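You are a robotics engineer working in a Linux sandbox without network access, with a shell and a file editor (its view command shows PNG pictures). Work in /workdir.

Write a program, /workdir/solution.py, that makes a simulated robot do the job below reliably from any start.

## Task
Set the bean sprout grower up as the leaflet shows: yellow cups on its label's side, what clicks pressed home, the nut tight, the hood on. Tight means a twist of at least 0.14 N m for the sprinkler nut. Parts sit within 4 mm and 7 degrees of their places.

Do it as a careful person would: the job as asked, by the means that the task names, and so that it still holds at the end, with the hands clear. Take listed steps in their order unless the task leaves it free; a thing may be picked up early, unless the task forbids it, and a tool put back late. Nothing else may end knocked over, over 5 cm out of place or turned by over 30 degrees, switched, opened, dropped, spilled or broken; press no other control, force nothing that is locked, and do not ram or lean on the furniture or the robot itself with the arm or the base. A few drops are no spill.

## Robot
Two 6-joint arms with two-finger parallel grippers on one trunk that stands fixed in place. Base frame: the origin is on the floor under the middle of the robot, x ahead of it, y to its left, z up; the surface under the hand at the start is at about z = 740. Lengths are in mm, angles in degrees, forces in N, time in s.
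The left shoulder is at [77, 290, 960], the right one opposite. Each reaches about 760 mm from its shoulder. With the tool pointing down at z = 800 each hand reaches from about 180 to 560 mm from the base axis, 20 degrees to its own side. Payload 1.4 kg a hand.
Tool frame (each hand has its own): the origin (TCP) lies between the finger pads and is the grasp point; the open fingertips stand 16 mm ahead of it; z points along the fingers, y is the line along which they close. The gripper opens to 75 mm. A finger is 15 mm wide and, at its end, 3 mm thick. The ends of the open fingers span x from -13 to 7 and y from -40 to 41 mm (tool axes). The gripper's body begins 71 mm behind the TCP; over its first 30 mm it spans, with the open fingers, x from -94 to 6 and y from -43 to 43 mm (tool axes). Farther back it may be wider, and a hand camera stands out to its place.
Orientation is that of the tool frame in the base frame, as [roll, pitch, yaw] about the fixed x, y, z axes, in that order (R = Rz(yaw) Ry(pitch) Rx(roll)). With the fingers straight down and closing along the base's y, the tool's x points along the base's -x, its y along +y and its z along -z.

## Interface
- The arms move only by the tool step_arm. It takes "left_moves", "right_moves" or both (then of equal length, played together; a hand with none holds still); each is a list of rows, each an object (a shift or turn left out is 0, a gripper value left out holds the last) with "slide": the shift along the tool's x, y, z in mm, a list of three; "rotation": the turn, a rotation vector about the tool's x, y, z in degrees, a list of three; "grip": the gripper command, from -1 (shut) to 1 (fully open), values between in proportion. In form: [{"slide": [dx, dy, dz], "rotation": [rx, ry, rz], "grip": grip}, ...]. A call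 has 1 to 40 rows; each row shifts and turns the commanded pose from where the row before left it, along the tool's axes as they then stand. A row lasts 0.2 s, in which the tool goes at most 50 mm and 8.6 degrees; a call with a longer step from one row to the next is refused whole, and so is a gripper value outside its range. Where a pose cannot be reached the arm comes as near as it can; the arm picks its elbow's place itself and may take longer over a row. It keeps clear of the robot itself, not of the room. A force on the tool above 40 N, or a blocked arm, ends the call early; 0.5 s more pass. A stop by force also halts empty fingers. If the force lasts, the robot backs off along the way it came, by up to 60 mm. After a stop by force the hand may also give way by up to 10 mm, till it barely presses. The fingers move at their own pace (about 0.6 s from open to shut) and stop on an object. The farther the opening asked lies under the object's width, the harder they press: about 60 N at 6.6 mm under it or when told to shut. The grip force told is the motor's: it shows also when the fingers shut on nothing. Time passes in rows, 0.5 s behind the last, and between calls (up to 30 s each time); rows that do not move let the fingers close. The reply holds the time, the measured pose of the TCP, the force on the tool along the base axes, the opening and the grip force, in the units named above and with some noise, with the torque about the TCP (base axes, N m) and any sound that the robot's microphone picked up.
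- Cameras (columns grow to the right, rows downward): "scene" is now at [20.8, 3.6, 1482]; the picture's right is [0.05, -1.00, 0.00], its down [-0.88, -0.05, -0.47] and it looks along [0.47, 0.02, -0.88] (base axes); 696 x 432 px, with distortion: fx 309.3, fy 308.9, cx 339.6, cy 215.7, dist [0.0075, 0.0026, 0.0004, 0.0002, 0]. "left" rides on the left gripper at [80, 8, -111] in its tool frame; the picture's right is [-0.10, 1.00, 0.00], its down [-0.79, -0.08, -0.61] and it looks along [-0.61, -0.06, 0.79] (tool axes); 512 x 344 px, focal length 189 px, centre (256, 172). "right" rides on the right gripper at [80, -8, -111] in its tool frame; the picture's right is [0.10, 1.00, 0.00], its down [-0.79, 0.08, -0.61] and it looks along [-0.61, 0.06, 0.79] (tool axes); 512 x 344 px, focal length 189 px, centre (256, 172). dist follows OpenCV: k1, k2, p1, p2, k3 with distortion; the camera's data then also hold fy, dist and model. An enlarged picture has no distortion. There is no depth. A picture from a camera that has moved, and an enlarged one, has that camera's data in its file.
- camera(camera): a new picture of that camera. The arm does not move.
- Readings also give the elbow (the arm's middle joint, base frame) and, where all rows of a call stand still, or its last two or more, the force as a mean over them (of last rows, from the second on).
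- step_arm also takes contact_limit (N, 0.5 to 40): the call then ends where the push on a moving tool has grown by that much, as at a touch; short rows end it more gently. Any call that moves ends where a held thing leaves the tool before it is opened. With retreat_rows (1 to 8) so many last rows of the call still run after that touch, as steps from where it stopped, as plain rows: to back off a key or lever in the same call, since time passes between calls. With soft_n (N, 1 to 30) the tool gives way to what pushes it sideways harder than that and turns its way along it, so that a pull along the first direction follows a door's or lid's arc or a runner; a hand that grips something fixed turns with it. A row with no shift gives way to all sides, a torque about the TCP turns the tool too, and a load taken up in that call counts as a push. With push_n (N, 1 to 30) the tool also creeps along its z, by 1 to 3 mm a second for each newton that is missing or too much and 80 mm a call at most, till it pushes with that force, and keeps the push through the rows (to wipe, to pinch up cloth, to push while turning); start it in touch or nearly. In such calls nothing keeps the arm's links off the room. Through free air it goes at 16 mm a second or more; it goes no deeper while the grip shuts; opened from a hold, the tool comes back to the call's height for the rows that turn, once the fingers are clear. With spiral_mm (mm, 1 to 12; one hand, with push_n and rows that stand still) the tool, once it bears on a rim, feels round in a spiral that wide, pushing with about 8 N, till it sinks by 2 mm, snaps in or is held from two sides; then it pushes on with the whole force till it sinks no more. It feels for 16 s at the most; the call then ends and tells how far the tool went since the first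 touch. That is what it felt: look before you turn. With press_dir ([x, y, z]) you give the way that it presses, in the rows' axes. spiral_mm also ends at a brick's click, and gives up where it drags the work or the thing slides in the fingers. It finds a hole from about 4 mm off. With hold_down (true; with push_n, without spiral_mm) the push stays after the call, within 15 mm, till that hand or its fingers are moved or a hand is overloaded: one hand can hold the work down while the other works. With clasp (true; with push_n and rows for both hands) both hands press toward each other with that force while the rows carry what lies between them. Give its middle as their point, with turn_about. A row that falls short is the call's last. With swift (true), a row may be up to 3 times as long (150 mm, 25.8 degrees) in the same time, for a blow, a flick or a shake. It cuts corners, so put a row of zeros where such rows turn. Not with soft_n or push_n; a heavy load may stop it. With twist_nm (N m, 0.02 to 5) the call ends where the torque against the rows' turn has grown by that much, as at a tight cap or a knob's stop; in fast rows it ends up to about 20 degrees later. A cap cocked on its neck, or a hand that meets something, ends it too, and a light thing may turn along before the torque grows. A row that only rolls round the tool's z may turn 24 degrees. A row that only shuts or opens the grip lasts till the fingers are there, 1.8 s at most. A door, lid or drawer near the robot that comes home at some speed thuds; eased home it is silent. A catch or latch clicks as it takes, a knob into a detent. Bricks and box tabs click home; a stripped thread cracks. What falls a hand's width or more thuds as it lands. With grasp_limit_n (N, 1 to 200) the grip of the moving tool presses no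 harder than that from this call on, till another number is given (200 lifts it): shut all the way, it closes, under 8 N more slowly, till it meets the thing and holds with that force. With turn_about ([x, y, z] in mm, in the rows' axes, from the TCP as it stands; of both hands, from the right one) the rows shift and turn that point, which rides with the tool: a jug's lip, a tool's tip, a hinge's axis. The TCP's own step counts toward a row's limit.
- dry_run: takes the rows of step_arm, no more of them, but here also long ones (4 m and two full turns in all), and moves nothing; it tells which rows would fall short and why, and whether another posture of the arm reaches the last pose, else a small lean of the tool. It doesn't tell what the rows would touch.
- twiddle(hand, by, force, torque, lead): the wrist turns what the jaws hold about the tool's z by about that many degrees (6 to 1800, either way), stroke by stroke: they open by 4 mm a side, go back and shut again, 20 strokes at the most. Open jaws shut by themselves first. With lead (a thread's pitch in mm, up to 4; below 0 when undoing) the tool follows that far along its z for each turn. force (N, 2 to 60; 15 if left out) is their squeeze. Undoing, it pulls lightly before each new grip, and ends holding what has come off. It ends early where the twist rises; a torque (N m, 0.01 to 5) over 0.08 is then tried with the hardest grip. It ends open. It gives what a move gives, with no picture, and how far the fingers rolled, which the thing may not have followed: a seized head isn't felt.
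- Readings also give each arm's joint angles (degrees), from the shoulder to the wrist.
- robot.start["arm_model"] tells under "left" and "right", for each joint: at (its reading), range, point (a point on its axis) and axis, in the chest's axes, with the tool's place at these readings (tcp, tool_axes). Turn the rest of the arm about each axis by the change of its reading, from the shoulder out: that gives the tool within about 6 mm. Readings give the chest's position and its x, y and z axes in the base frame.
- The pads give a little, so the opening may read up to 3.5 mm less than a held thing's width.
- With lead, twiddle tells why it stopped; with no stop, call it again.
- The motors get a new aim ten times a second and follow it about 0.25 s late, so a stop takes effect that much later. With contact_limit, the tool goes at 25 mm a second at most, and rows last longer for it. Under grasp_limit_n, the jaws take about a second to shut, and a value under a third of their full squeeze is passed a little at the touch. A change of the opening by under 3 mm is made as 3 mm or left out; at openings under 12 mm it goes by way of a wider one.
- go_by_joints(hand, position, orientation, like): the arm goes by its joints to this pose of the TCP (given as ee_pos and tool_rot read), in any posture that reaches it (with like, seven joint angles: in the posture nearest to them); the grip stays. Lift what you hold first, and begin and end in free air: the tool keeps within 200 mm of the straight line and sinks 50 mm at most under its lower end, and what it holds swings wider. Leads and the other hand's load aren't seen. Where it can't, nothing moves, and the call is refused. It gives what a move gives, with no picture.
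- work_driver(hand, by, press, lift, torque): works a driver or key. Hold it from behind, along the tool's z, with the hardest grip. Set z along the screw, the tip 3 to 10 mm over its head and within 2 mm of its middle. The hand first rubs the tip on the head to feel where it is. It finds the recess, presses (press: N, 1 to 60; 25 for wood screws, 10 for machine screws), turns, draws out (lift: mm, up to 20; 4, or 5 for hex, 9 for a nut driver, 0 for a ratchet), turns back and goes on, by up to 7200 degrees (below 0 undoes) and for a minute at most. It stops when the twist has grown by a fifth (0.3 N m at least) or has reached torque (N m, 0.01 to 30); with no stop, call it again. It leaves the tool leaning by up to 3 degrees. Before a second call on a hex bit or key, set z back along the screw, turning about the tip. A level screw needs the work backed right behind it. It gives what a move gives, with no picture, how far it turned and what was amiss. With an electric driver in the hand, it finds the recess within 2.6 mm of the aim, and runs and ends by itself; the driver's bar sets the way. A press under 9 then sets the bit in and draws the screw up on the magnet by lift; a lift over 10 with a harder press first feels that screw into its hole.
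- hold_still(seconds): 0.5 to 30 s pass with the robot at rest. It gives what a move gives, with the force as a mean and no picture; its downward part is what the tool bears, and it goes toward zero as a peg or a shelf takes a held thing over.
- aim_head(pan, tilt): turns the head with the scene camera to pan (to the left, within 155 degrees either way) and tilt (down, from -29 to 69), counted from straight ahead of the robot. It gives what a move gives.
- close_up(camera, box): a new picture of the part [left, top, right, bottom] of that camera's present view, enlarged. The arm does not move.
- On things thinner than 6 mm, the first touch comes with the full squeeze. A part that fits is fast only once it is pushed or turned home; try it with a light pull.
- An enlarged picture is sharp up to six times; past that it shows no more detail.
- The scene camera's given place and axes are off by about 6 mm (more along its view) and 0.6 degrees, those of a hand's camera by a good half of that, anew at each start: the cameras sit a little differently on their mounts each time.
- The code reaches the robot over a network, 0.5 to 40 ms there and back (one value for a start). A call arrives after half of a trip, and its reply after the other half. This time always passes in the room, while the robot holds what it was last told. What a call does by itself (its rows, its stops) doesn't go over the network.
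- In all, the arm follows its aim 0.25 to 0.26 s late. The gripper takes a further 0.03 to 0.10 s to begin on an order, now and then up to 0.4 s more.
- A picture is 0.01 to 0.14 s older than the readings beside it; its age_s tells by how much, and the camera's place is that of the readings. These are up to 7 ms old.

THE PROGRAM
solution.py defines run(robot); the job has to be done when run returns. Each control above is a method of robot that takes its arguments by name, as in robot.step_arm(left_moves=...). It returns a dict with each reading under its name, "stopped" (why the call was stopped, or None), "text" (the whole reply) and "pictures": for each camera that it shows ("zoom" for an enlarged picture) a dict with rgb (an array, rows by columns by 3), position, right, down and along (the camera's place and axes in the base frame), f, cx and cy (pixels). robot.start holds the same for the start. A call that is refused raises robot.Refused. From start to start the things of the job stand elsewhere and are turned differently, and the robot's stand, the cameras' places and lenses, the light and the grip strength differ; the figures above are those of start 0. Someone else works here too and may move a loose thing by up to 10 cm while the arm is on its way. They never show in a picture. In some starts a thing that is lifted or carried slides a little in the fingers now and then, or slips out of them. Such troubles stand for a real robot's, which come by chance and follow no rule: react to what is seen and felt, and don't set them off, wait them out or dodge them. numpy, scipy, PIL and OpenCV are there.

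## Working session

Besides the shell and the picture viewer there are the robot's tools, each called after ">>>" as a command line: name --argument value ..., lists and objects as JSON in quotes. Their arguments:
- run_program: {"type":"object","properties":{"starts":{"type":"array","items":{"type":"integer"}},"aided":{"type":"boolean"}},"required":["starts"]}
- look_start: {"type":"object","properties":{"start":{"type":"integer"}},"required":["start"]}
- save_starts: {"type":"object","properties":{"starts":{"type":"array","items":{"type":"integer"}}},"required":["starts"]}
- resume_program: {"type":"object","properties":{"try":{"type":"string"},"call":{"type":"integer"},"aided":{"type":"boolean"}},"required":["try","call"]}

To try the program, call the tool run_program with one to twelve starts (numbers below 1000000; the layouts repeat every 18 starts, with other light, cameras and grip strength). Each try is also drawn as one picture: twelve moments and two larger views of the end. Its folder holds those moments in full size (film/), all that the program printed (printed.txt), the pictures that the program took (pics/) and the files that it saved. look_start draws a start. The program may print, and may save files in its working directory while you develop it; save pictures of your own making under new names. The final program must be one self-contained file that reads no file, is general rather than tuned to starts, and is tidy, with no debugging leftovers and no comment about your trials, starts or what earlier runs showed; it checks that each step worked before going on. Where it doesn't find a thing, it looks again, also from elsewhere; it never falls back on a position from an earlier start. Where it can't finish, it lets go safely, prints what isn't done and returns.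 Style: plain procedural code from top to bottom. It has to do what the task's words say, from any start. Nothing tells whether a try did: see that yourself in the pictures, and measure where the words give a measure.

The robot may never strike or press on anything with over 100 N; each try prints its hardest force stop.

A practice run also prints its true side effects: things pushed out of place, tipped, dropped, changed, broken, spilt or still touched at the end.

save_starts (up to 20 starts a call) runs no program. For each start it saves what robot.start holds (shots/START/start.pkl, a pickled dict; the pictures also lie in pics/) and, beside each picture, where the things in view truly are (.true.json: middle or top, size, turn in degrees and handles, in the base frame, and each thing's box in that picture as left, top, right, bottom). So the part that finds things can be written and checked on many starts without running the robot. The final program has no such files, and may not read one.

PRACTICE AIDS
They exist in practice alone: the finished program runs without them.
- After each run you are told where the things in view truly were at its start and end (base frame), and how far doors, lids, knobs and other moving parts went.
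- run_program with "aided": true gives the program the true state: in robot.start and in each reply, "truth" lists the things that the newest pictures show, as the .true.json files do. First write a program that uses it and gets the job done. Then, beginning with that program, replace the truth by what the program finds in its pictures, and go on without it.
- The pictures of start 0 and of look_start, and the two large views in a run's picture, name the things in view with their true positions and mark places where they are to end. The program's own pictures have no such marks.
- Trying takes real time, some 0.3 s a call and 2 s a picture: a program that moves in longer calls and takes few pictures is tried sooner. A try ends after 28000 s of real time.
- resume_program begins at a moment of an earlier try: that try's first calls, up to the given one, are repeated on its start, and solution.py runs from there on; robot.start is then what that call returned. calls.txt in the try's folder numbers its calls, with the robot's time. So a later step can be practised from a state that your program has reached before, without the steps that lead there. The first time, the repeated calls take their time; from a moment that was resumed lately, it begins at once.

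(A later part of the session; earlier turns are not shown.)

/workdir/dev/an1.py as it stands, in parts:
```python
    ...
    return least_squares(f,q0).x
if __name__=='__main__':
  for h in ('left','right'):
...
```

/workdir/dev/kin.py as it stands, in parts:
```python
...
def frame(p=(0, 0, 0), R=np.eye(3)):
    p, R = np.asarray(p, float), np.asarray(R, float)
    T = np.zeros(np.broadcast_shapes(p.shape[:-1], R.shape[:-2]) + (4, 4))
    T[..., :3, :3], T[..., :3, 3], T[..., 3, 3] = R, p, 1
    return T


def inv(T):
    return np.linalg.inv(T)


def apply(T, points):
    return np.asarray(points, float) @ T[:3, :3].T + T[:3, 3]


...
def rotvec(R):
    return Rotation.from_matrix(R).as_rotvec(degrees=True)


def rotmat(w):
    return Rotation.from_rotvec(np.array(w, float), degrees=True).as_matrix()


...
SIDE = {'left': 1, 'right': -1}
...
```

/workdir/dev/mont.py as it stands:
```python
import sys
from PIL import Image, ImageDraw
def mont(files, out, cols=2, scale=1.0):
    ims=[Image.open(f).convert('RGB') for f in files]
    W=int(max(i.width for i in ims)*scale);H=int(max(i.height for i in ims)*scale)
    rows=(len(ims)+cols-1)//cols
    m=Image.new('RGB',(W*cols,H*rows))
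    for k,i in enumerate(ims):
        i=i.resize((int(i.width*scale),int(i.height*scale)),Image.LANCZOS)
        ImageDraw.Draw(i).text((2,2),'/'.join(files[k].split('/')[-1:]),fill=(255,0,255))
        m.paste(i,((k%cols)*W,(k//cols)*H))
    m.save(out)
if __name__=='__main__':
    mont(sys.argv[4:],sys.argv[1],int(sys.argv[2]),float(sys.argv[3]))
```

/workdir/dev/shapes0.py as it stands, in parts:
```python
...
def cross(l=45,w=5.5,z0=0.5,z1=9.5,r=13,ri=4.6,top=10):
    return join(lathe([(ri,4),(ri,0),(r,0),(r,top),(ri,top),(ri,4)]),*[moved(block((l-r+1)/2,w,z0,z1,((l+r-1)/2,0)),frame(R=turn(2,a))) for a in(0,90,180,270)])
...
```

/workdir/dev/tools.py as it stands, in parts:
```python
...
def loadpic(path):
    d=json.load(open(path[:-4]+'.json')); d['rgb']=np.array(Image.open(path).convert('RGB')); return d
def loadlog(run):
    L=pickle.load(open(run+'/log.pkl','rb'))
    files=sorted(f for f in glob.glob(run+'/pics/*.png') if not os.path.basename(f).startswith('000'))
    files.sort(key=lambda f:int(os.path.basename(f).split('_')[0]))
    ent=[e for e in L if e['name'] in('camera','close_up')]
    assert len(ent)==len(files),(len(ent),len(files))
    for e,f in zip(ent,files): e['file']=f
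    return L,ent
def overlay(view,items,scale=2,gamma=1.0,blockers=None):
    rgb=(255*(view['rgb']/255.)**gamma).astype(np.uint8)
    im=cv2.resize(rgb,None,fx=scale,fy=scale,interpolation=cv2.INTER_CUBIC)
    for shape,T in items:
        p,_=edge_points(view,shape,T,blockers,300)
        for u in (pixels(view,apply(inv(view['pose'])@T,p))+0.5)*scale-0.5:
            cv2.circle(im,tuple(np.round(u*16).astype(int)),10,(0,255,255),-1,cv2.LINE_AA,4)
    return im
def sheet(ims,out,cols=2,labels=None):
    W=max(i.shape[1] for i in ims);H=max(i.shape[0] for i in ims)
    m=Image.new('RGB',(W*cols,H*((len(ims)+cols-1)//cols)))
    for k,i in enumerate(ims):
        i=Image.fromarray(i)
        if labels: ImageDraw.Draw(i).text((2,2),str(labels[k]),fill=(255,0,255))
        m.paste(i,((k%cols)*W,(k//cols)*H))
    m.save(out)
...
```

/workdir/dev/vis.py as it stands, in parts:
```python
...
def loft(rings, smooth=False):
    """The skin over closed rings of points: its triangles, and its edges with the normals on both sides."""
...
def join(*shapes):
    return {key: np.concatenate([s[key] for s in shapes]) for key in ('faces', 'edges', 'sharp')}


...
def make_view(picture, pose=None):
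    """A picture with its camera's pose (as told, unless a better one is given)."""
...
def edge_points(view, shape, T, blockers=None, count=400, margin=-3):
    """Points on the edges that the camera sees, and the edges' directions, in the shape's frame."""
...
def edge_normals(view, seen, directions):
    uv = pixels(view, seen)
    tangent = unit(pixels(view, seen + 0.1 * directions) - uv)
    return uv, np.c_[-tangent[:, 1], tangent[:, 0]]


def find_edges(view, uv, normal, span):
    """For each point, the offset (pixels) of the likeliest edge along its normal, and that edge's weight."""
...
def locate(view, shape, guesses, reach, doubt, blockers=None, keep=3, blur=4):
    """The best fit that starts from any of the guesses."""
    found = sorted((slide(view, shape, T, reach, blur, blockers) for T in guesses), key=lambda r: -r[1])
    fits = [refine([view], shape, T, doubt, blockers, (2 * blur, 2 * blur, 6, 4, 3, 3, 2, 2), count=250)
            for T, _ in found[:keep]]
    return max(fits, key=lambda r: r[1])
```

View /workdir/start0/pics/000_scene.png

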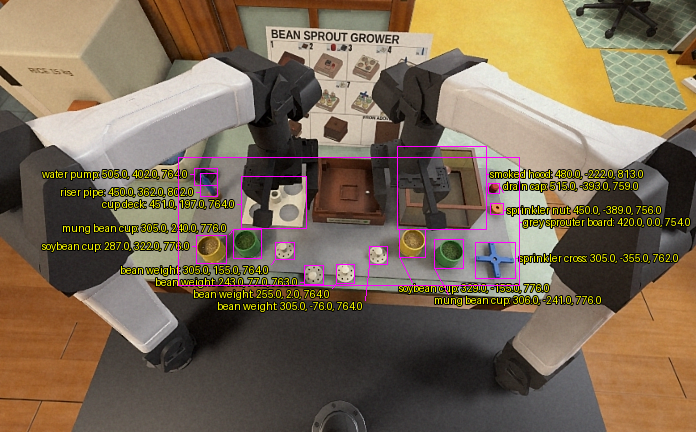

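```bash
cd /workdir && cat dev/e4.py && ls runs/007_start0/pics | grep png | head -60 && cat shots/0/pics/*scene*.true.json | head -c 6000
```

```text
CAM={h:frame([80,8*s,-111],Rotation.from_matrix([[-.0975*s,-.787,-.6092],[.9952,-.077*s,-.0597*s],[0,-.6122,.7907]]).as_matrix()) for h,s in SIDE.items()}
def hzoom(robot,h,P,w,tag):
    C=ARM[h]['pose']@CAM[h]
    zoom(robot,h,dict(position=C[:3,3],right=C[:3,0],down=C[:3,1],along=C[:3,2],f=189.3,cx=256,cy=172,rgb=np.zeros((344,512))),P,w,tag)
    LOG[-1]['hand']=h;LOG[-1]['P']=P
def run(robot):
    begin(robot)
    for h in SIDE: park(robot,h)
    call(robot,'aim_head',pan=0,tilt=56)
    r=call(robot,'camera','scene',camera='scene');sp=r['pictures']['scene']
    th={}
    for t in r['truth']: th.setdefault(t['name'],[]).append(np.array(t['centre']))
    tank=th['riser pipe'][0]+[30,-362,-28]
    for y in (290,-290): zoom(robot,'scene',sp,[420,y,750],960,'tile')
    for n,Ps in th.items():
        for P in Ps:
            if 'board' in n or 'tank' in n or 'shorts' in n: continue
            zoom(robot,'scene',sp,P,330 if 'hood' in n else 100,n);LOG[-1]['P']=P
    zoom(robot,'scene',sp,tank,330,'stank');LOG[-1]['P']=tank
    for h in SIDE:
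        call(robot,'close_up','fing',camera=h,box=[170,125,342,240])
        for k,(back,z,dyaw) in enumerate(((20,890,0),(0,830,10*SIDE[h]))):
            P=tank+[-back,0,0]
            for lean in range(15,50,3):
                T=tool_pose([P[0],P[1],z],azimuth(h,P)+dyaw,lean)
                if min(inverse(h,T)[1],inverse(h,shifted(T,[-10,0,900-z]))[1])>10: break
            if k==0: jump(robot,h,shifted(T,[-60,0,80]));T0=T
            if k==1 and lean>36: continue
            line(robot,h,T,'fine',rest=6)
            hzoom(robot,h,tank+[0,0,-5],300,'tank');hzoom(robot,h,tank+[0,-20,-15],130,'tank2');hzoom(robot,h,tank+[70,-70*SIDE[h],10],110,'tank3')
        line(robot,h,T0,'up');line(robot,h,shifted(T0,[-60,0,80]),'up')
        park(robot,h)
    save()
000_left.png
000_right.png
000_scene.png
004_scene.png
005_zoom.png
006_zoom.png
007_zoom.png
008_zoom.png
009_zoom.png
010_zoom.png
011_zoom.png
012_zoom.png
013_zoom.png
014_zoom.png
015_zoom.png
016_zoom.png
017_zoom.png
018_zoom.png
019_zoom.png
020_zoom.png
021_zoom.png
022_zoom.png
023_zoom.png
027_zoom.png
028_zoom.png
029_zoom.png
031_zoom.png
032_zoom.png
033_zoom.png
038_zoom.png
042_zoom.png
043_zoom.png
044_zoom.png
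046_zoom.png
047_zoom.png
048_zoom.png
{"time_s": 0.0, "things": [{"name": "cup deck", "centre": [451.0, 197.0, 764.0], "size": [159.0, 159.0, 30.0], "yaw": -90.0, "tilt": 0, "foot_top_z": [749.0, 779.0], "box": [241, 176, 306, 228]}, {"name": "soybean cup", "centre": [287.0, 322.0, 776.0], "size": [58.0, 58.0, 55.0], "yaw": -100.0, "tilt": 0, "foot_top_z": [749.0, 804.0], "box": [196, 235, 226, 263]}, {"name": "bean weight", "centre": [305.0, 155.0, 764.0], "size": [46.0, 46.0, 31.0], "yaw": -90.0, "tilt": 0, "foot_top_z": [749.0, 780.0], "box": [275, 242, 294, 259]}, {"name": "soybean cup", "centre": [329.0, -155.0, 776.0], "size": [58.0, 58.0, 55.0], "yaw": 39.0, "tilt": 0, "foot_top_z": [749.0, 804.0], "box": [399, 229, 425, 257]}, {"name": "bean weight", "centre": [243.0, 77.0, 763.0], "size": [46.0, 46.0, 31.0], "yaw": -180.0, "tilt": 24, "foot_top_z": [739.0, 786.0], "box": [304, 265, 323, 284]}, {"name": "mung bean cup", "centre": [306.0, -241.0, 776.0], "size": [58.0, 58.0, 55.0], "yaw": -90.0, "tilt": 0, "foot_top_z": [749.0, 804.0], "box": [434, 239, 463, 268]}, {"name": "bean weight", "centre": [255.0, 2.0, 764.0], "size": [46.0, 46.0, 31.0], "yaw": 113.0, "tilt": 0, "foot_top_z": [749.0, 780.0], "box": [336, 264, 354, 283]}, {"name": "mung bean cup", "centre": [305.0, 240.0, 776.0], "size": [58.0, 58.0, 55.0], "yaw": -90.0, "tilt": 0, "foot_top_z": [749.0, 804.0], "box": [233, 229, 261, 258]}, {"name": "bean weight", "centre": [305.0, -76.0, 764.0], "size": [46.0, 46.0, 31.0], "yaw": -90.0, "tilt": 0, "foot_top_z": [749.0, 780.0], "box": [369, 246, 387, 264]}, {"name": "sprinkler cross", "centre": [305.0, -355.0, 762.0], "size": [90.0, 90.0, 10.0], "yaw": -90.0, "tilt": 0, "foot_top_z": [757.0, 767.0], "box": [475, 242, 515, 278]}, {"name": "smoked hood", "centre":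 [480.0, -222.0, 813.0], "size": [181.0, 181.0, 129.0], "yaw": -90.0, "tilt": 0, "foot_top_z": [749.0, 878.0], "box": [397, 146, 486, 229]}, {"name": "drain cap", "centre": [515.0, -393.0, 759.0], "size": [22.0, 22.0, 20.0], "yaw": -2.0, "tilt": 0, "foot_top_z": [749.0, 769.0], "box": [488, 183, 499, 193]}, {"name": "water pump", "centre": [505.0, 402.0, 764.0], "size": [40.0, 40.0, 30.0], "yaw": 162.0, "tilt": 0, "foot_top_z": [749.0, 779.0], "box": [194, 168, 217, 185]}, {"name": "riser pipe", "centre": [450.0, 362.0, 802.0], "size": [16.0, 16.0, 107.0], "yaw": -90.0, "tilt": 0, "foot_top_z": [749.0, 856.0], "box": [200, 173, 217, 196]}, {"name": "sprinkler nut", "centre": [450.0, -389.0, 756.0], "size": [30.0, 30.0, 15.0], "yaw": 2.0, "tilt": 0, "foot_top_z": [749.0, 764.0], "box": [490, 203, 503, 214]}, {"name": "grey sprouter board", "centre": [420.0, 0.0, 754.0], "size": [820.0, 340.0, 29.0], "yaw": -90.0, "tilt": 0, "foot_top_z": [740.0, 769.0], "box": [178, 157, 519, 285]}]}
```

```bash
cd /workdir && cat > dev/t.py <<'E'
for f in ('kin','vis','tools','shapes0'): exec(open('dev/%s.py'%f).read())
for run in ('runs/003_start0','runs/005_start0','runs/007_start0'):
    try:
        L,E=loadlog(run)
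        print(run,[(e['file'][-12:-4],e['tag']) for e in E])
    except Exception as ex: print(run,ex, os.listdir(run+'/pics'))
E
python3 dev/t.py
```

```text
runs/003_start0 [Errno 2] No such file or directory: 'runs/003_start0/log.pkl' ['011_zoom.png', '007_zoom.json', '012_zoom.json', '008_zoom.png', '000_scene.png', '005_zoom.png', '000_left.json', '000_left.png', '000_scene.json', '012_zoom.png', '011_zoom.json', '007_zoom.png', '010_zoom.json', '008_zoom.json', '009_zoom.png', '000_right.png', '006_zoom.json', '006_zoom.png', '004_scene.json', '004_scene.png', '010_zoom.png', '009_zoom.json', '005_zoom.json', '000_right.json']
runs/005_start0 [('04_scene', 'scene'), ('006_zoom', 'fing'), ('008_zoom', 'fing'), ('010_zoom', 'fing'), ('014_zoom', 'fing'), ('016_zoom', 'fing'), ('018_zoom', 'fing'), ('027_left', 'water pump'), ('028_zoom', 'water pump'), ('035_left', 'water pump'), ('036_zoom', 'water pump'), ('044_left', 'riser pipe'), ('045_zoom', 'riser pipe'), ('052_left', 'riser pipe'), ('053_zoom', 'riser pipe'), ('060_left', 'cup deck'), ('061_zoom', 'cup deck'), ('069_left', 'cup deck'), ('070_zoom', 'cup deck'), ('077_left', 'mung bean cup'), ('078_zoom', 'mung bean cup'), ('086_left', 'mung bean cup'), ('087_zoom', 'mung bean cup'), ('094_left', 'bean weight'), ('095_zoom', 'bean weight'), ('103_left', 'bean weight'), ('104_zoom', 'bean weight'), ('111_left', 'tank'), ('112_zoom', 'tank'), ('119_left', 'tank'), ('120_zoom', 'tank'), ('127_left', 'tank'), ('128_zoom', 'tank'), ('38_right', 'drain cap'), ('139_zoom', 'drain cap'), ('46_right', 'drain cap'), ('147_zoom', 'drain cap'), ('54_right', 'sprinkler nut'), ('155_zoom', 'sprinkler nut'), ('62_right', 'sprinkler nut'), ('163_zoom', 'sprinkler nut'), ('69_right', 'sprinkler cross'), ('170_zoom', 'sprinkler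 cross'), ('77_right', 'sprinkler cross'), ('178_zoom', 'sprinkler cross'), ('85_right', 'smoked hood'), ('186_zoom', 'smoked hood'), ('93_right', 'smoked hood'), ('194_zoom', 'smoked hood'), ('00_right', 'tank'), ('201_zoom', 'tank'), ('08_right', 'tank'), ('209_zoom', 'tank'), ('16_right', 'tank'), ('217_zoom', 'tank')]
runs/007_start0 [('04_scene', 'scene'), ('005_zoom', 'tile'), ('006_zoom', 'tile'), ('007_zoom', 'cup deck'), ('008_zoom', 'soybean cup'), ('009_zoom', 'soybean cup'), ('010_zoom', 'bean weight'), ('011_zoom', 'bean weight'), ('012_zoom', 'bean weight'), ('013_zoom', 'bean weight'), ('014_zoom', 'mung bean cup'), ('015_zoom', 'mung bean cup'), ('016_zoom', 'sprinkler cross'), ('017_zoom', 'smoked hood'), ('018_zoom', 'drain cap'), ('019_zoom', 'water pump'), ('020_zoom', 'riser pipe'), ('021_zoom', 'sprinkler nut'), ('022_zoom', 'stank'), ('023_zoom', 'fing'), ('027_zoom', 'tank'), ('028_zoom', 'tank2'), ('029_zoom', 'tank3'), ('031_zoom', 'tank'), ('032_zoom', 'tank2'), ('033_zoom', 'tank3'), ('038_zoom', 'fing'), ('042_zoom', 'tank'), ('043_zoom', 'tank2'), ('044_zoom', 'tank3'), ('046_zoom', 'tank'), ('047_zoom', 'tank2'), ('048_zoom', 'tank3')]
```

```bash
cd /workdir && R=runs/007_start0/pics; python3 dev/mont.py /tmp/a.png 3 1 $R/027_zoom.png $R/028_zoom.png $R/029_zoom.png $R/031_zoom.png $R/032_zoom.png $R/033_zoom.png $R/023_zoom.png $R/042_zoom.png $R/046_zoom.png;  python3 dev/mont.py /tmp/b.png 3 0.7 runs/003_start0/pics/0{05,06,07,08,09,10,11,12}_zoom.png
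```

```text
(no output)
```

View /tmp/a.png

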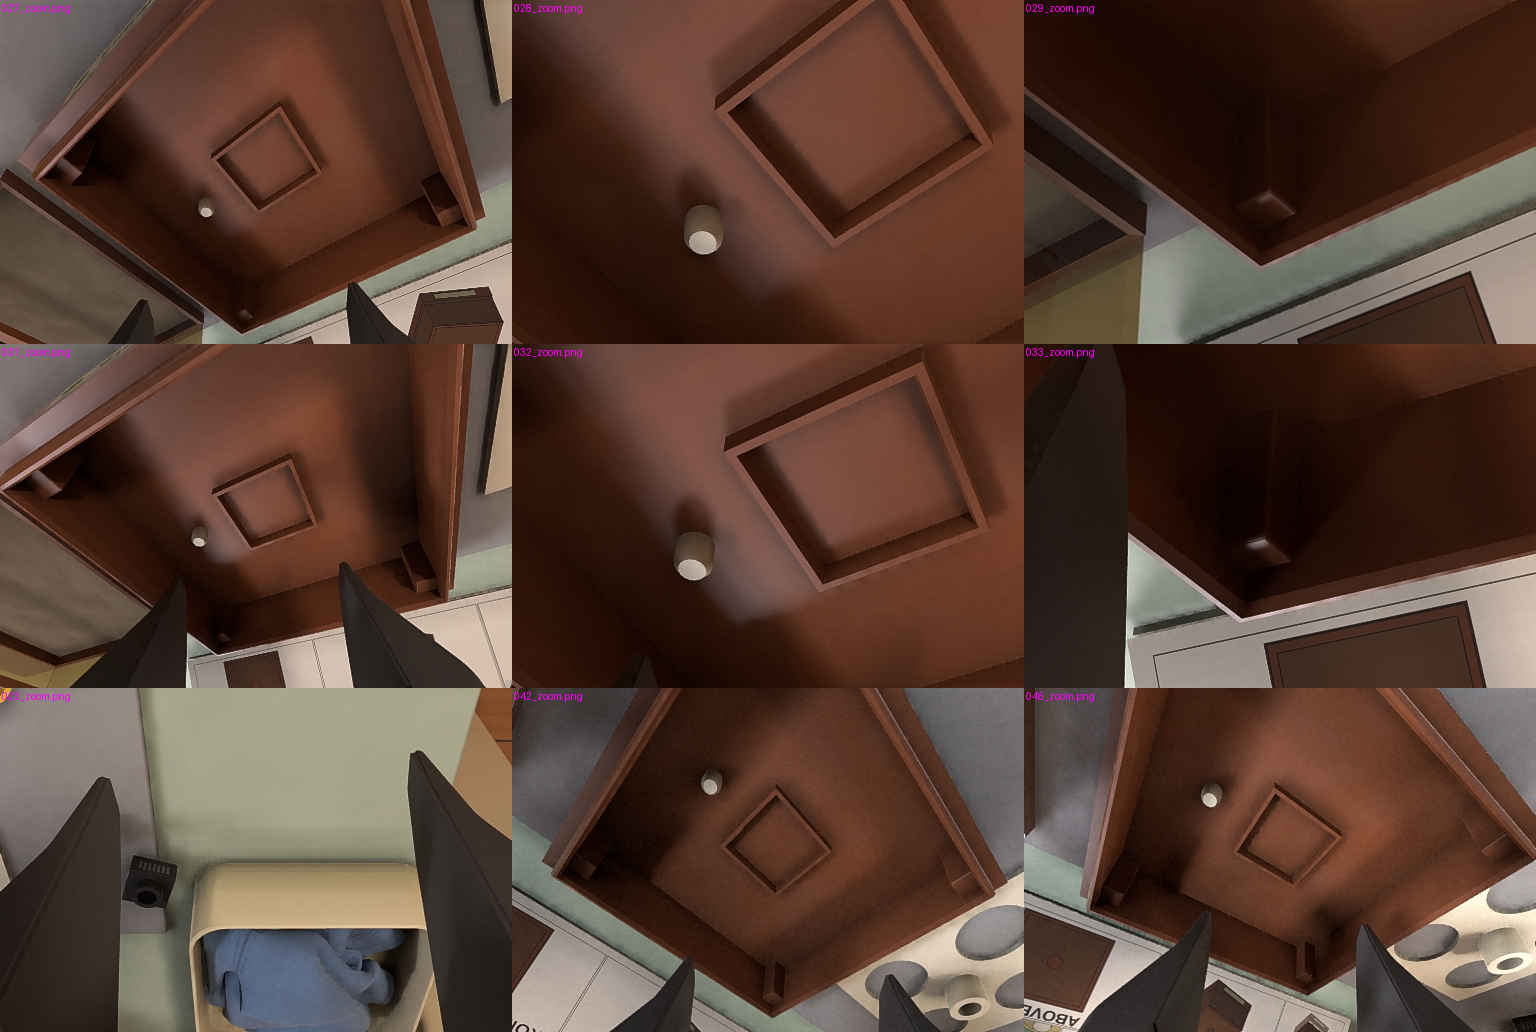

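View /tmp/b.png

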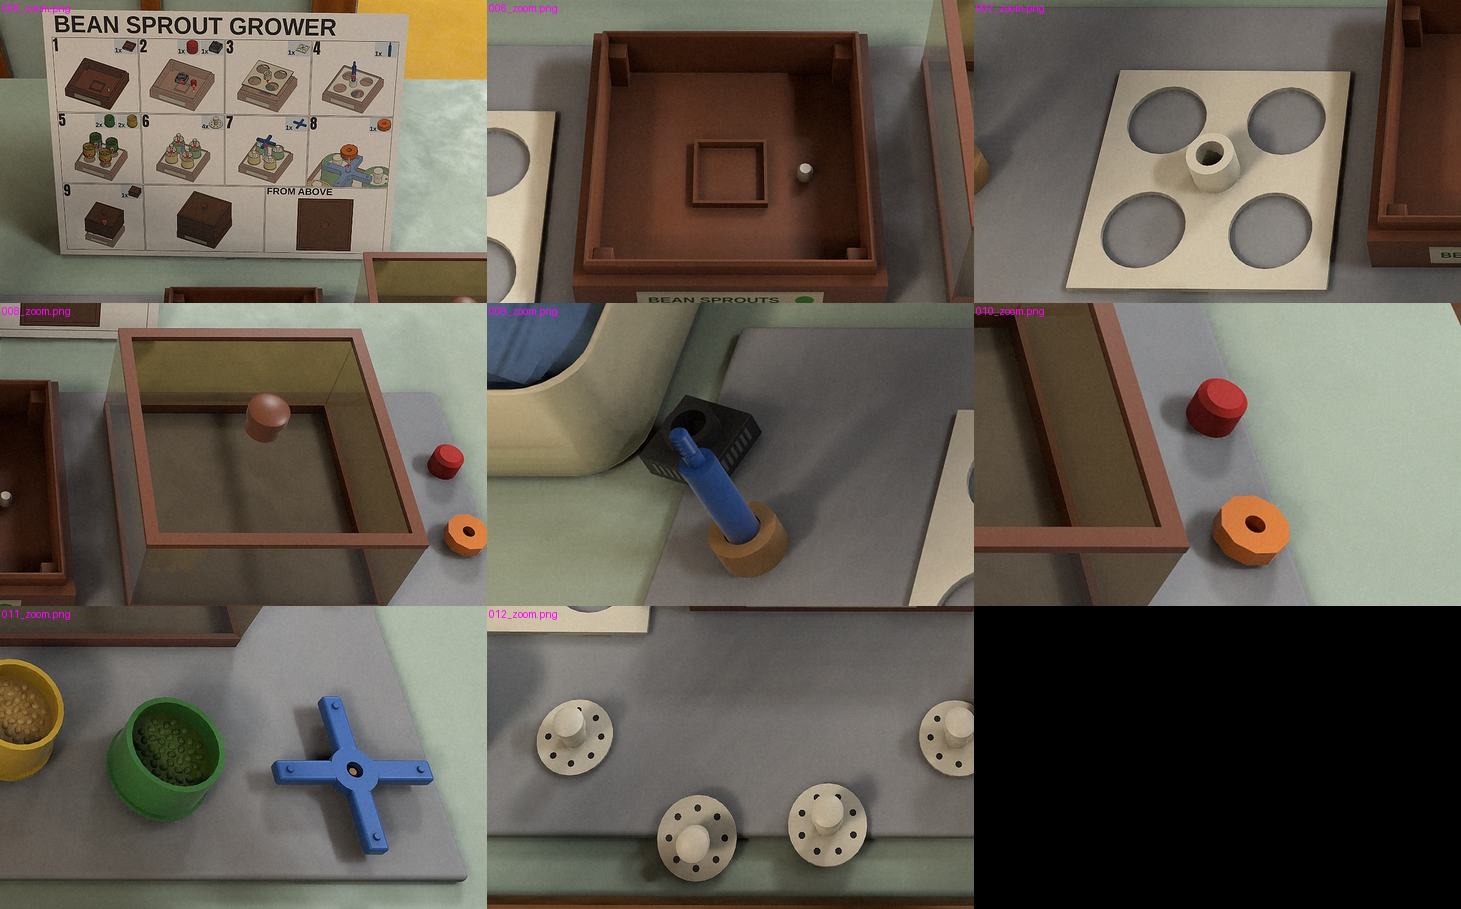

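```bash
cd /workdir && cat > dev/f1.py <<'E'
for f in ('kin','vis','tools','shapes0'): exec(open('dev/%s.py'%f).read())
CAM={h:frame([80,8*s,-111],Rotation.from_matrix([[-.0975*s,-.787,-.6092],[.9952,-.077*s,-.0597*s],[0,-.6122,.7907]]).as_matrix()) for h,s in SIDE.items()}
D=[]
for run in sorted(glob.glob('runs/00[567]_start*')):
    L,E=loadlog(run)
    for e in E:
        if e['tag']=='fing':
            h=e['args']['camera']
            w=[x['r'][h+'_width'] for x in L[:e['n']] if h+'_width' in x['r']]
            D.append(dict(run=run,h=h,w=w[-1] if w else 75.,file=e['file'],box=e['args']['box']))
pickle.dump(D,open('dev/fing.pkl','wb'))
for d in D: print(d['run'][5:],d['h'],d['w'],d['box'],end=' | ')
def finger(s,w,sec):
    rings=[]
    for z,x0,x1,t in sec:
        r=np.array([[x1,t,z],[x0,t,z],[x0,0,z],[x1,0,z]],float); r[:,1]+=w/2
        if s<0: r[:,1]*=-1; r=r[::-1]
        rings.append(r)
    rings.append(np.tile(rings[-1].mean(0),(4,1)))
    return loft(rings)
sec=[(-58,-94,6,36),(-40,-60,6,24),(-22,-36,6,16),(0,-19,6,9),(16,-7,4,3.5)]
ims=[]
for d in [d for d in D if '006_start0' in d['run']]:
    v=make_view(loadpic(d['file']),CAM[d['h']])
    S=join(finger(1,d['w'],sec),finger(-1,d['w'],sec))
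    ims.append(overlay(v,[(S,np.eye(4))],1,0.5))
sheet(ims,'/tmp/a.png',3)
E
python3 dev/f1.py
```

```text
005_start0 left 75.0 [160, 110, 352, 240] | 005_start0 left 38.1 [160, 110, 352, 240] | 005_start0 left 0.0 [160, 110, 352, 240] | 005_start0 right 75.0 [160, 110, 352, 240] | 005_start0 right 38.1 [160, 110, 352, 240] | 005_start0 right 0.0 [160, 110, 352, 240] | 006_start0 left 75.0 [170, 125, 342, 240] | 006_start0 left 38.1 [170, 125, 342, 240] | 006_start0 left 0.0 [170, 125, 342, 240] | 006_start0 right 75.0 [170, 125, 342, 240] | 006_start0 right 38.1 [170, 125, 342, 240] | 006_start0 right 0.0 [170, 125, 342, 240] | 006_start15 left 74.9 [170, 125, 342, 240] | 006_start15 left 38.0 [170, 125, 342, 240] | 006_start15 left 0.0 [170, 125, 342, 240] | 006_start15 right 74.9 [170, 125, 342, 240] | 006_start15 right 38.0 [170, 125, 342, 240] | 006_start15 right 0.0 [170, 125, 342, 240] | 006_start3 left 75.0 [170, 125, 342, 240] | 006_start3 left 38.1 [170, 125, 342, 240] | 006_start3 left 0.0 [170, 125, 342, 240] | 006_start3 right 75.0 [170, 125, 342, 240] | 006_start3 right 38.1 [170, 125, 342, 240] | 006_start3 right 0.0 [170, 125, 342, 240] | 007_start0 left 75.0 [170, 125, 342, 240] | 007_start0 right 75.0 [170, 125, 342, 240] | 007_start14 left 75.0 [170, 125, 342, 240] | 007_start14 right 75.0 [170, 125, 342, 240] | 007_start15 left 74.9 [170, 125, 342, 240] | 007_start15 right 74.9 [170, 125, 342, 240] | 007_start16 left 75.1 [170, 125, 342, 240] | 007_start16 right 75.1 [170, 125, 342, 240] | 007_start17 left 75.1 [170, 125, 342, 240] | 007_start17 right 75.1 [170, 125, 342, 240] | 007_start2 left 75.0 [170, 125, 342, 240] | 007_start2 right 75.0 [170, 125, 342, 240] | 007_start3 left 75.0 [170, 125, 342, 240] | 007_start3 right 75.0 [170, 125, 342, 240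] | 007_start4 left 75.0 [170, 125, 342, 240] | 007_start4 right 75.0 [170, 125, 342, 240] | 007_start6 left 75.0 [170, 125, 342, 240] | 007_start6 right 75.0 [170, 125, 342, 240] | 007_start7 left 75.0 [170, 125, 342, 240] | 007_start7 right 75.0 [170, 125, 342, 240] | 007_start9 left 75.1 [170, 125, 342, 240] | 007_start9 right 75.1 [170, 125, 342, 240] | 
```

View /tmp/a.png

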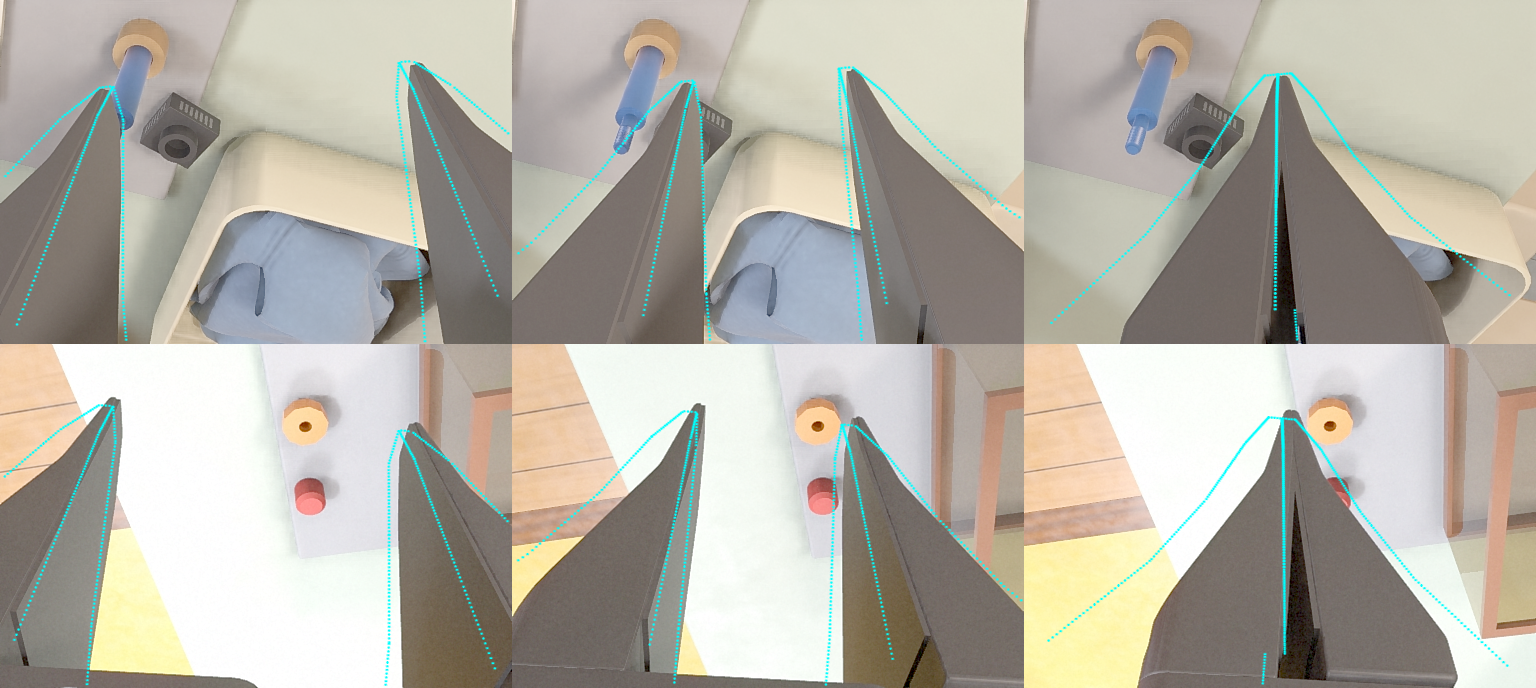

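```bash
cd /workdir && cat >> dev/tools.py <<'E'
CAM={h:frame([80,8*s,-111],Rotation.from_matrix([[-.0975*s,-.787,-.6092],[.9952,-.077*s,-.0597*s],[0,-.6122,.7907]]).as_matrix()) for h,s in SIDE.items()}
def fit_shared(build,par,free,views,group,Ts,doubt,rounds=(6,5,4,3,3,2,2),blockers=None,extra=None,sd0=1.5,priors=None,count=500):
    """views[i] sees the shape build(**par,**extra[i]) at Ts[group[i]]"""
    par=dict(par);G=len(Ts);priors=priors or [T.copy() for T in Ts]
    for span in rounds:
        cache={};H=np.zeros((len(free)+6*G,)*2);data=[]
        for i,v in enumerate(views):
            ex=extra[i] if extra else {};key=str(ex);g=group[i]
            if key not in cache: cache[key]=build(**par,**ex),[build(**{**par,k:par[k]+0.002},**ex) for k in free]
            S,dS=cache[key]
            p,d=edge_points(v,S,Ts[g],blockers[i] if blockers else None,count);ix,sh=v['dbg']
            if len(p)<5: continue
            C=inv(v['pose'])@Ts[g];seen=apply(C,p);uv,n=edge_normals(v,seen,d@C[:3,:3].T)
            o,w=find_edges(v,uv,n,span)
            pull=v['f']/seen[:,2:]*np.c_[n,-(n*seen[:,:2]).sum(1)/seen[:,2]]@C[:3,:3]
            J=np.zeros((len(p),len(free)+6))
            for k,s in enumerate(dS):
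                if len(s['edges'])!=len(S['edges']): continue
                e=s['edges'][ix];J[:,k]=((e[:,0]+sh[:,None]*(e[:,1]-e[:,0])-p)/0.002*pull).sum(1)
            J[:,len(free):]=np.c_[pull,np.radians(np.cross(p,pull))]
            data.append((np.r_[np.arange(len(free)),len(free)+6*g+np.arange(6)],J,o,w))
        P=np.diag(1/np.r_[np.full(len(free),sd0),np.tile(doubt,G)]**2);x=np.zeros(len(P))
        back=np.r_[np.zeros(len(free)),np.concatenate([np.r_[(inv(T)@Q)[:3,3],rotvec((inv(T)@Q)[:3,:3])] for T,Q in zip(Ts,priors)])]
        for width in (.7*span,.4*span,.3*span):
            H=P.copy();b=P@back
            for ix,J,o,w0 in data:
                w=0.3*w0/(1+((o-J@x[ix])/width)**2)**2;H[np.ix_(ix,ix)]+=J.T@(w[:,None]*J);b[ix]+=J.T@(w*o)
            x=np.linalg.solve(H,b)
        for k,n in enumerate(free): par[n]+=x[k]
        for g in range(G):
            s=x[len(free)+6*g:][:6];Ts[g]=Ts[g]@frame(s[:3],rotmat(s[3:]))
    sd=np.sqrt(np.diag(np.linalg.inv(H)))
    sc=[np.mean(w0*np.exp(-((o-J@x[ix])/1.2)**2)) for ix,J,o,w0 in data]
    print(' '.join('%s=%.2f(%.2f)'%(n,par[n],sd[k]) for k,n in enumerate(free)),'score %.2f min %.2f'%(np.mean(sc),min(sc)))
    return par,Ts
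E
cat > dev/f2.py <<'E'
for f in ('kin','vis','tools','shapes0'): exec(open('dev/%s.py'%f).read())
D=pickle.load(open('dev/fing.pkl','rb'))
Z=[-45,-30,-15,-6,3,12,16]
def fingers(w,**p):
    out=[]
    for s in (1,-1):
        rings=[]
        for k,z in enumerate(Z):
            z=p.get('z%d'%k,z);x0,t,g,x1=p['a%d'%k],p['t%d'%k],p['g%d'%k],p['b%d'%k]
            r=np.array([[x1,t,z],[x0,g+.5,z],[x0,g,z],[x1-.5,g,z]],float); r[:,1]+=w/2
            if s<0: r[:,1]*=-1; r=r[::-1]
            rings.append(r)
        rings.append(np.tile(rings[-1].mean(0),(4,1)))
        out.append(loft(rings,True))
    return join(*out)
if __name__=='__main__':
    par={}
    for k,(a,t,g,b) in enumerate([(-65,21,2.5,6),(-45,16,1.8,6),(-28,10.5,1,6),(-22,6,.5,6),(-16,4,0,5),(-9,2.2,0,4.5),(-7,1.2,0,3.5)]): par.update({'a%d'%k:a,'t%d'%k:t,'g%d'%k:g,'b%d'%k:b})
    par['z3']=-6.;par['z6']=16.
    D=[d for d in D if d['w']>30]
    views=[make_view(loadpic(d['file']),CAM[d['h']]) for d in D]
    keys=sorted({(d['run'].split('_')[1],d['h']) for d in D});group=[keys.index((d['run'].split('_')[1],d['h'])) for d in D]
    Ts=[np.eye(4) for k in keys]
    for g in range(len(keys)):
        i=group.index(g);Ts[g]=locate(views[i],fingers(D[i]['w'],**par),[np.eye(4)],7,[2,2,2,.3,.3,.3])[0]
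    free=[n+str(k) for k in range(len(Z)) for n in 'tg']+['z3','b6']
    ex=[dict(w=round(d['w'])) for d in D]
    par,Ts=fit_shared(fingers,par,free,views,group,Ts,[2,2,2,.35,.35,.35],(10,10,8,8,6,5,4,3,3,2,2),extra=ex,priors=[np.eye(4)]*len(Ts),count=300)
    X=np.array([np.r_[T[:3,3],rotvec(T[:3,:3])] for T in Ts]);print(X.mean(0),X.std(0));print(X)
    pickle.dump(par,open('dev/fingpar.pkl','wb'))
    sheet([overlay(views[i],[(fingers(**ex[i],**par),Ts[group[i]])],1,0.6) for i in (4,5,6,7,20,25)],'/tmp/a.png',3)
E
time python3 dev/f2.py
```

```text
t0=20.14(0.09) g0=3.88(0.47) t1=13.79(0.07) g1=1.92(0.03) t2=7.41(0.05) g2=0.30(0.03) t3=5.25(0.09) g3=0.44(0.06) t4=4.90(0.06) g4=0.23(0.03) t5=-0.16(0.05) g5=0.46(0.04) t6=0.81(0.05) g6=0.83(0.04) z3=-3.79(0.42) b6=2.49(0.14) score 0.80 min 0.36
[0.5  0.67 2.07 0.   0.06 0.02] [2.32 2.26 2.81 0.15 0.15 0.17]
[[ 2.12  1.18 -3.73  0.06 -0.13  0.04]
 [ 1.39  2.29  2.66  0.12 -0.06  0.07]
 [ 0.91  3.42 -3.14 -0.12 -0.06  0.1 ]
 [-0.26  2.31  6.27  0.2  -0.01  0.22]
 [ 1.66 -1.01  0.79  0.22 -0.17 -0.18]
 [ 0.26 -3.37  6.82  0.27 -0.    0.16]
 [-1.04  5.11  1.53  0.1   0.12 -0.14]
 [-2.36 -0.86  4.37 -0.14  0.33  0.3 ]
 [ 3.64  1.97  5.07  0.08  0.26 -0.14]
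 [ 4.85 -0.02  1.51 -0.17  0.2   0.03]
 [ 1.58  3.05  0.74  0.03 -0.07 -0.07]
 [-0.28 -0.54  2.64 -0.28  0.01  0.26]
 [ 0.16 -0.8   4.33  0.03 -0.11 -0.1 ]
 [ 1.33  0.32 -1.23 -0.16  0.07 -0.19]
 [-2.67  1.02  5.13  0.21  0.09 -0.32]
 [ 1.    4.37  0.44  0.03  0.35  0.07]
 [ 1.51  2.73 -1.57 -0.12 -0.11  0.04]
 [ 1.39  0.53  2.58 -0.2   0.24  0.11]
 [-6.56 -1.73  5.15  0.02  0.16 -0.19]
 [ 3.24 -0.55  2.04 -0.11 -0.01  0.35]
 [-0.59 -3.47  0.61 -0.03  0.05  0.05]
 [-0.26 -1.27  2.57  0.02  0.16 -0.08]]
real	0m6.831s
user	0m8.271s
sys	0m0.660s
```

View /tmp/a.png

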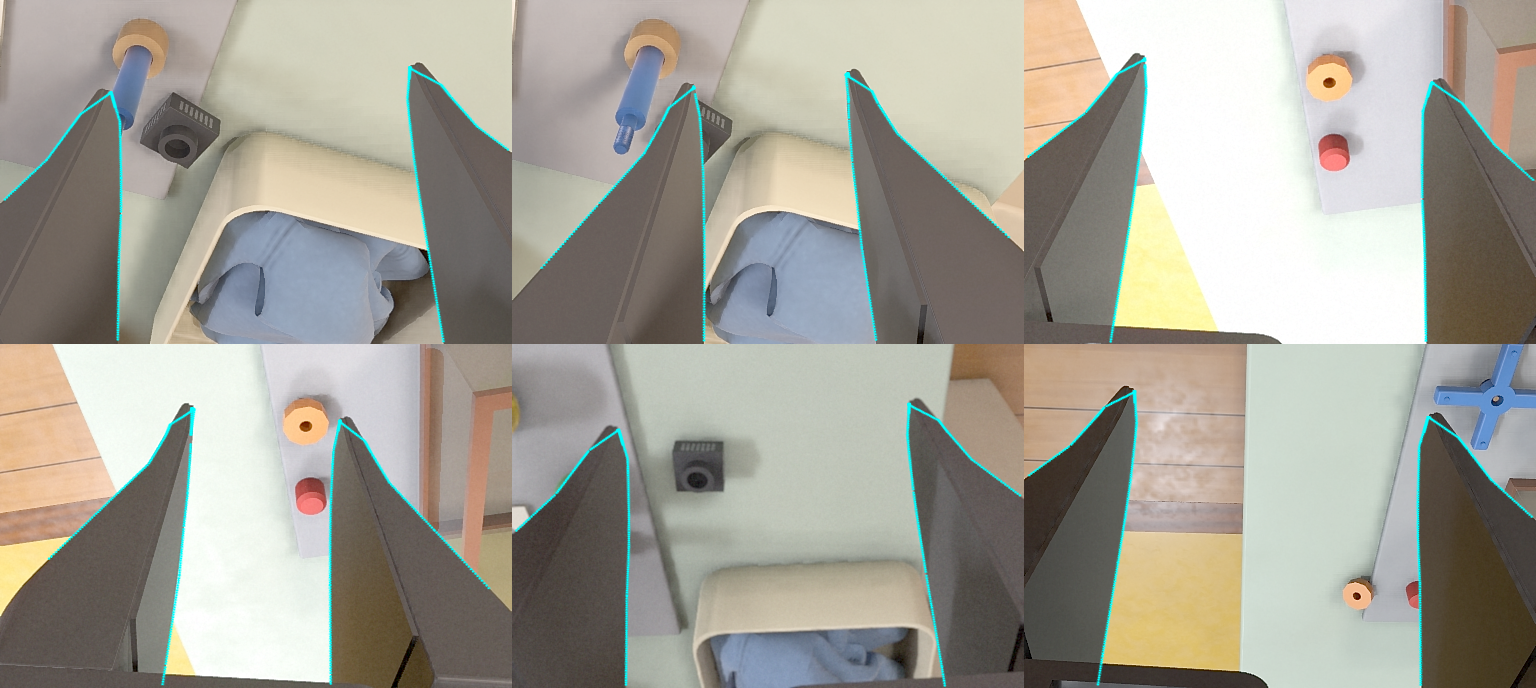

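```bash
cd /workdir && python3 - <<'E'
s=open('dev/f2.py').read()
s=s.replace("[(-65,21,2.5,6),(-45,16,1.8,6),(-28,10.5,1,6),(-22,6,.5,6),(-16,4,0,5),(-9,2.2,0,4.5),(-7,1.2,0,3.5)]","[(-65,20.1,3.5,6),(-45,13.8,1.9,6),(-28,7.4,.5,6),(-22,5.2,.2,6),(-16,4.6,0,6),(-9,3.2,0,6),(-7,1.8,0,5.5)]")
s=s.replace("['z3','b6']","['z3','b6','z5']").replace("par['z3']=-6.;","par['z3']=-6.;par['z5']=12.;")
s=s.replace("(10,10,8,8,6,5,4,3,3,2,2)","(8,6,5,4,4,3,3,3,2,2,2,2)").replace("count=300)","count=400,sd0=0.3)")
s=s.replace("print(X)","")
s=s.replace("sheet([overlay(views[i],[(fingers(**ex[i],**par),Ts[group[i]])],1,0.6) for","sheet([overlay(views[i],[(fingers(**ex[i],**par),Ts[group[i]])],2,0.6)[60:400,120:950] for").replace("'/tmp/a.png',3","'/tmp/a.png',2")
open('dev/f2.py','w').write(s)
E
python3 dev/f2.py
```

```text
t0=20.37(0.08) g0=4.07(0.25) t1=14.09(0.07) g1=1.96(0.03) t2=7.70(0.05) g2=0.34(0.03) t3=5.54(0.06) g3=0.44(0.04) t4=4.32(0.04) g4=0.26(0.03) t5=2.88(0.06) g5=0.34(0.04) t6=2.97(0.07) g6=0.80(0.03) z3=-4.16(0.23) b6=4.22(0.07) z5=11.09(0.18) score 0.86 min 0.47
[0.57 0.84 1.67 0.02 0.01 0.04] [1.92 2.11 2.76 0.14 0.21 0.17]
```

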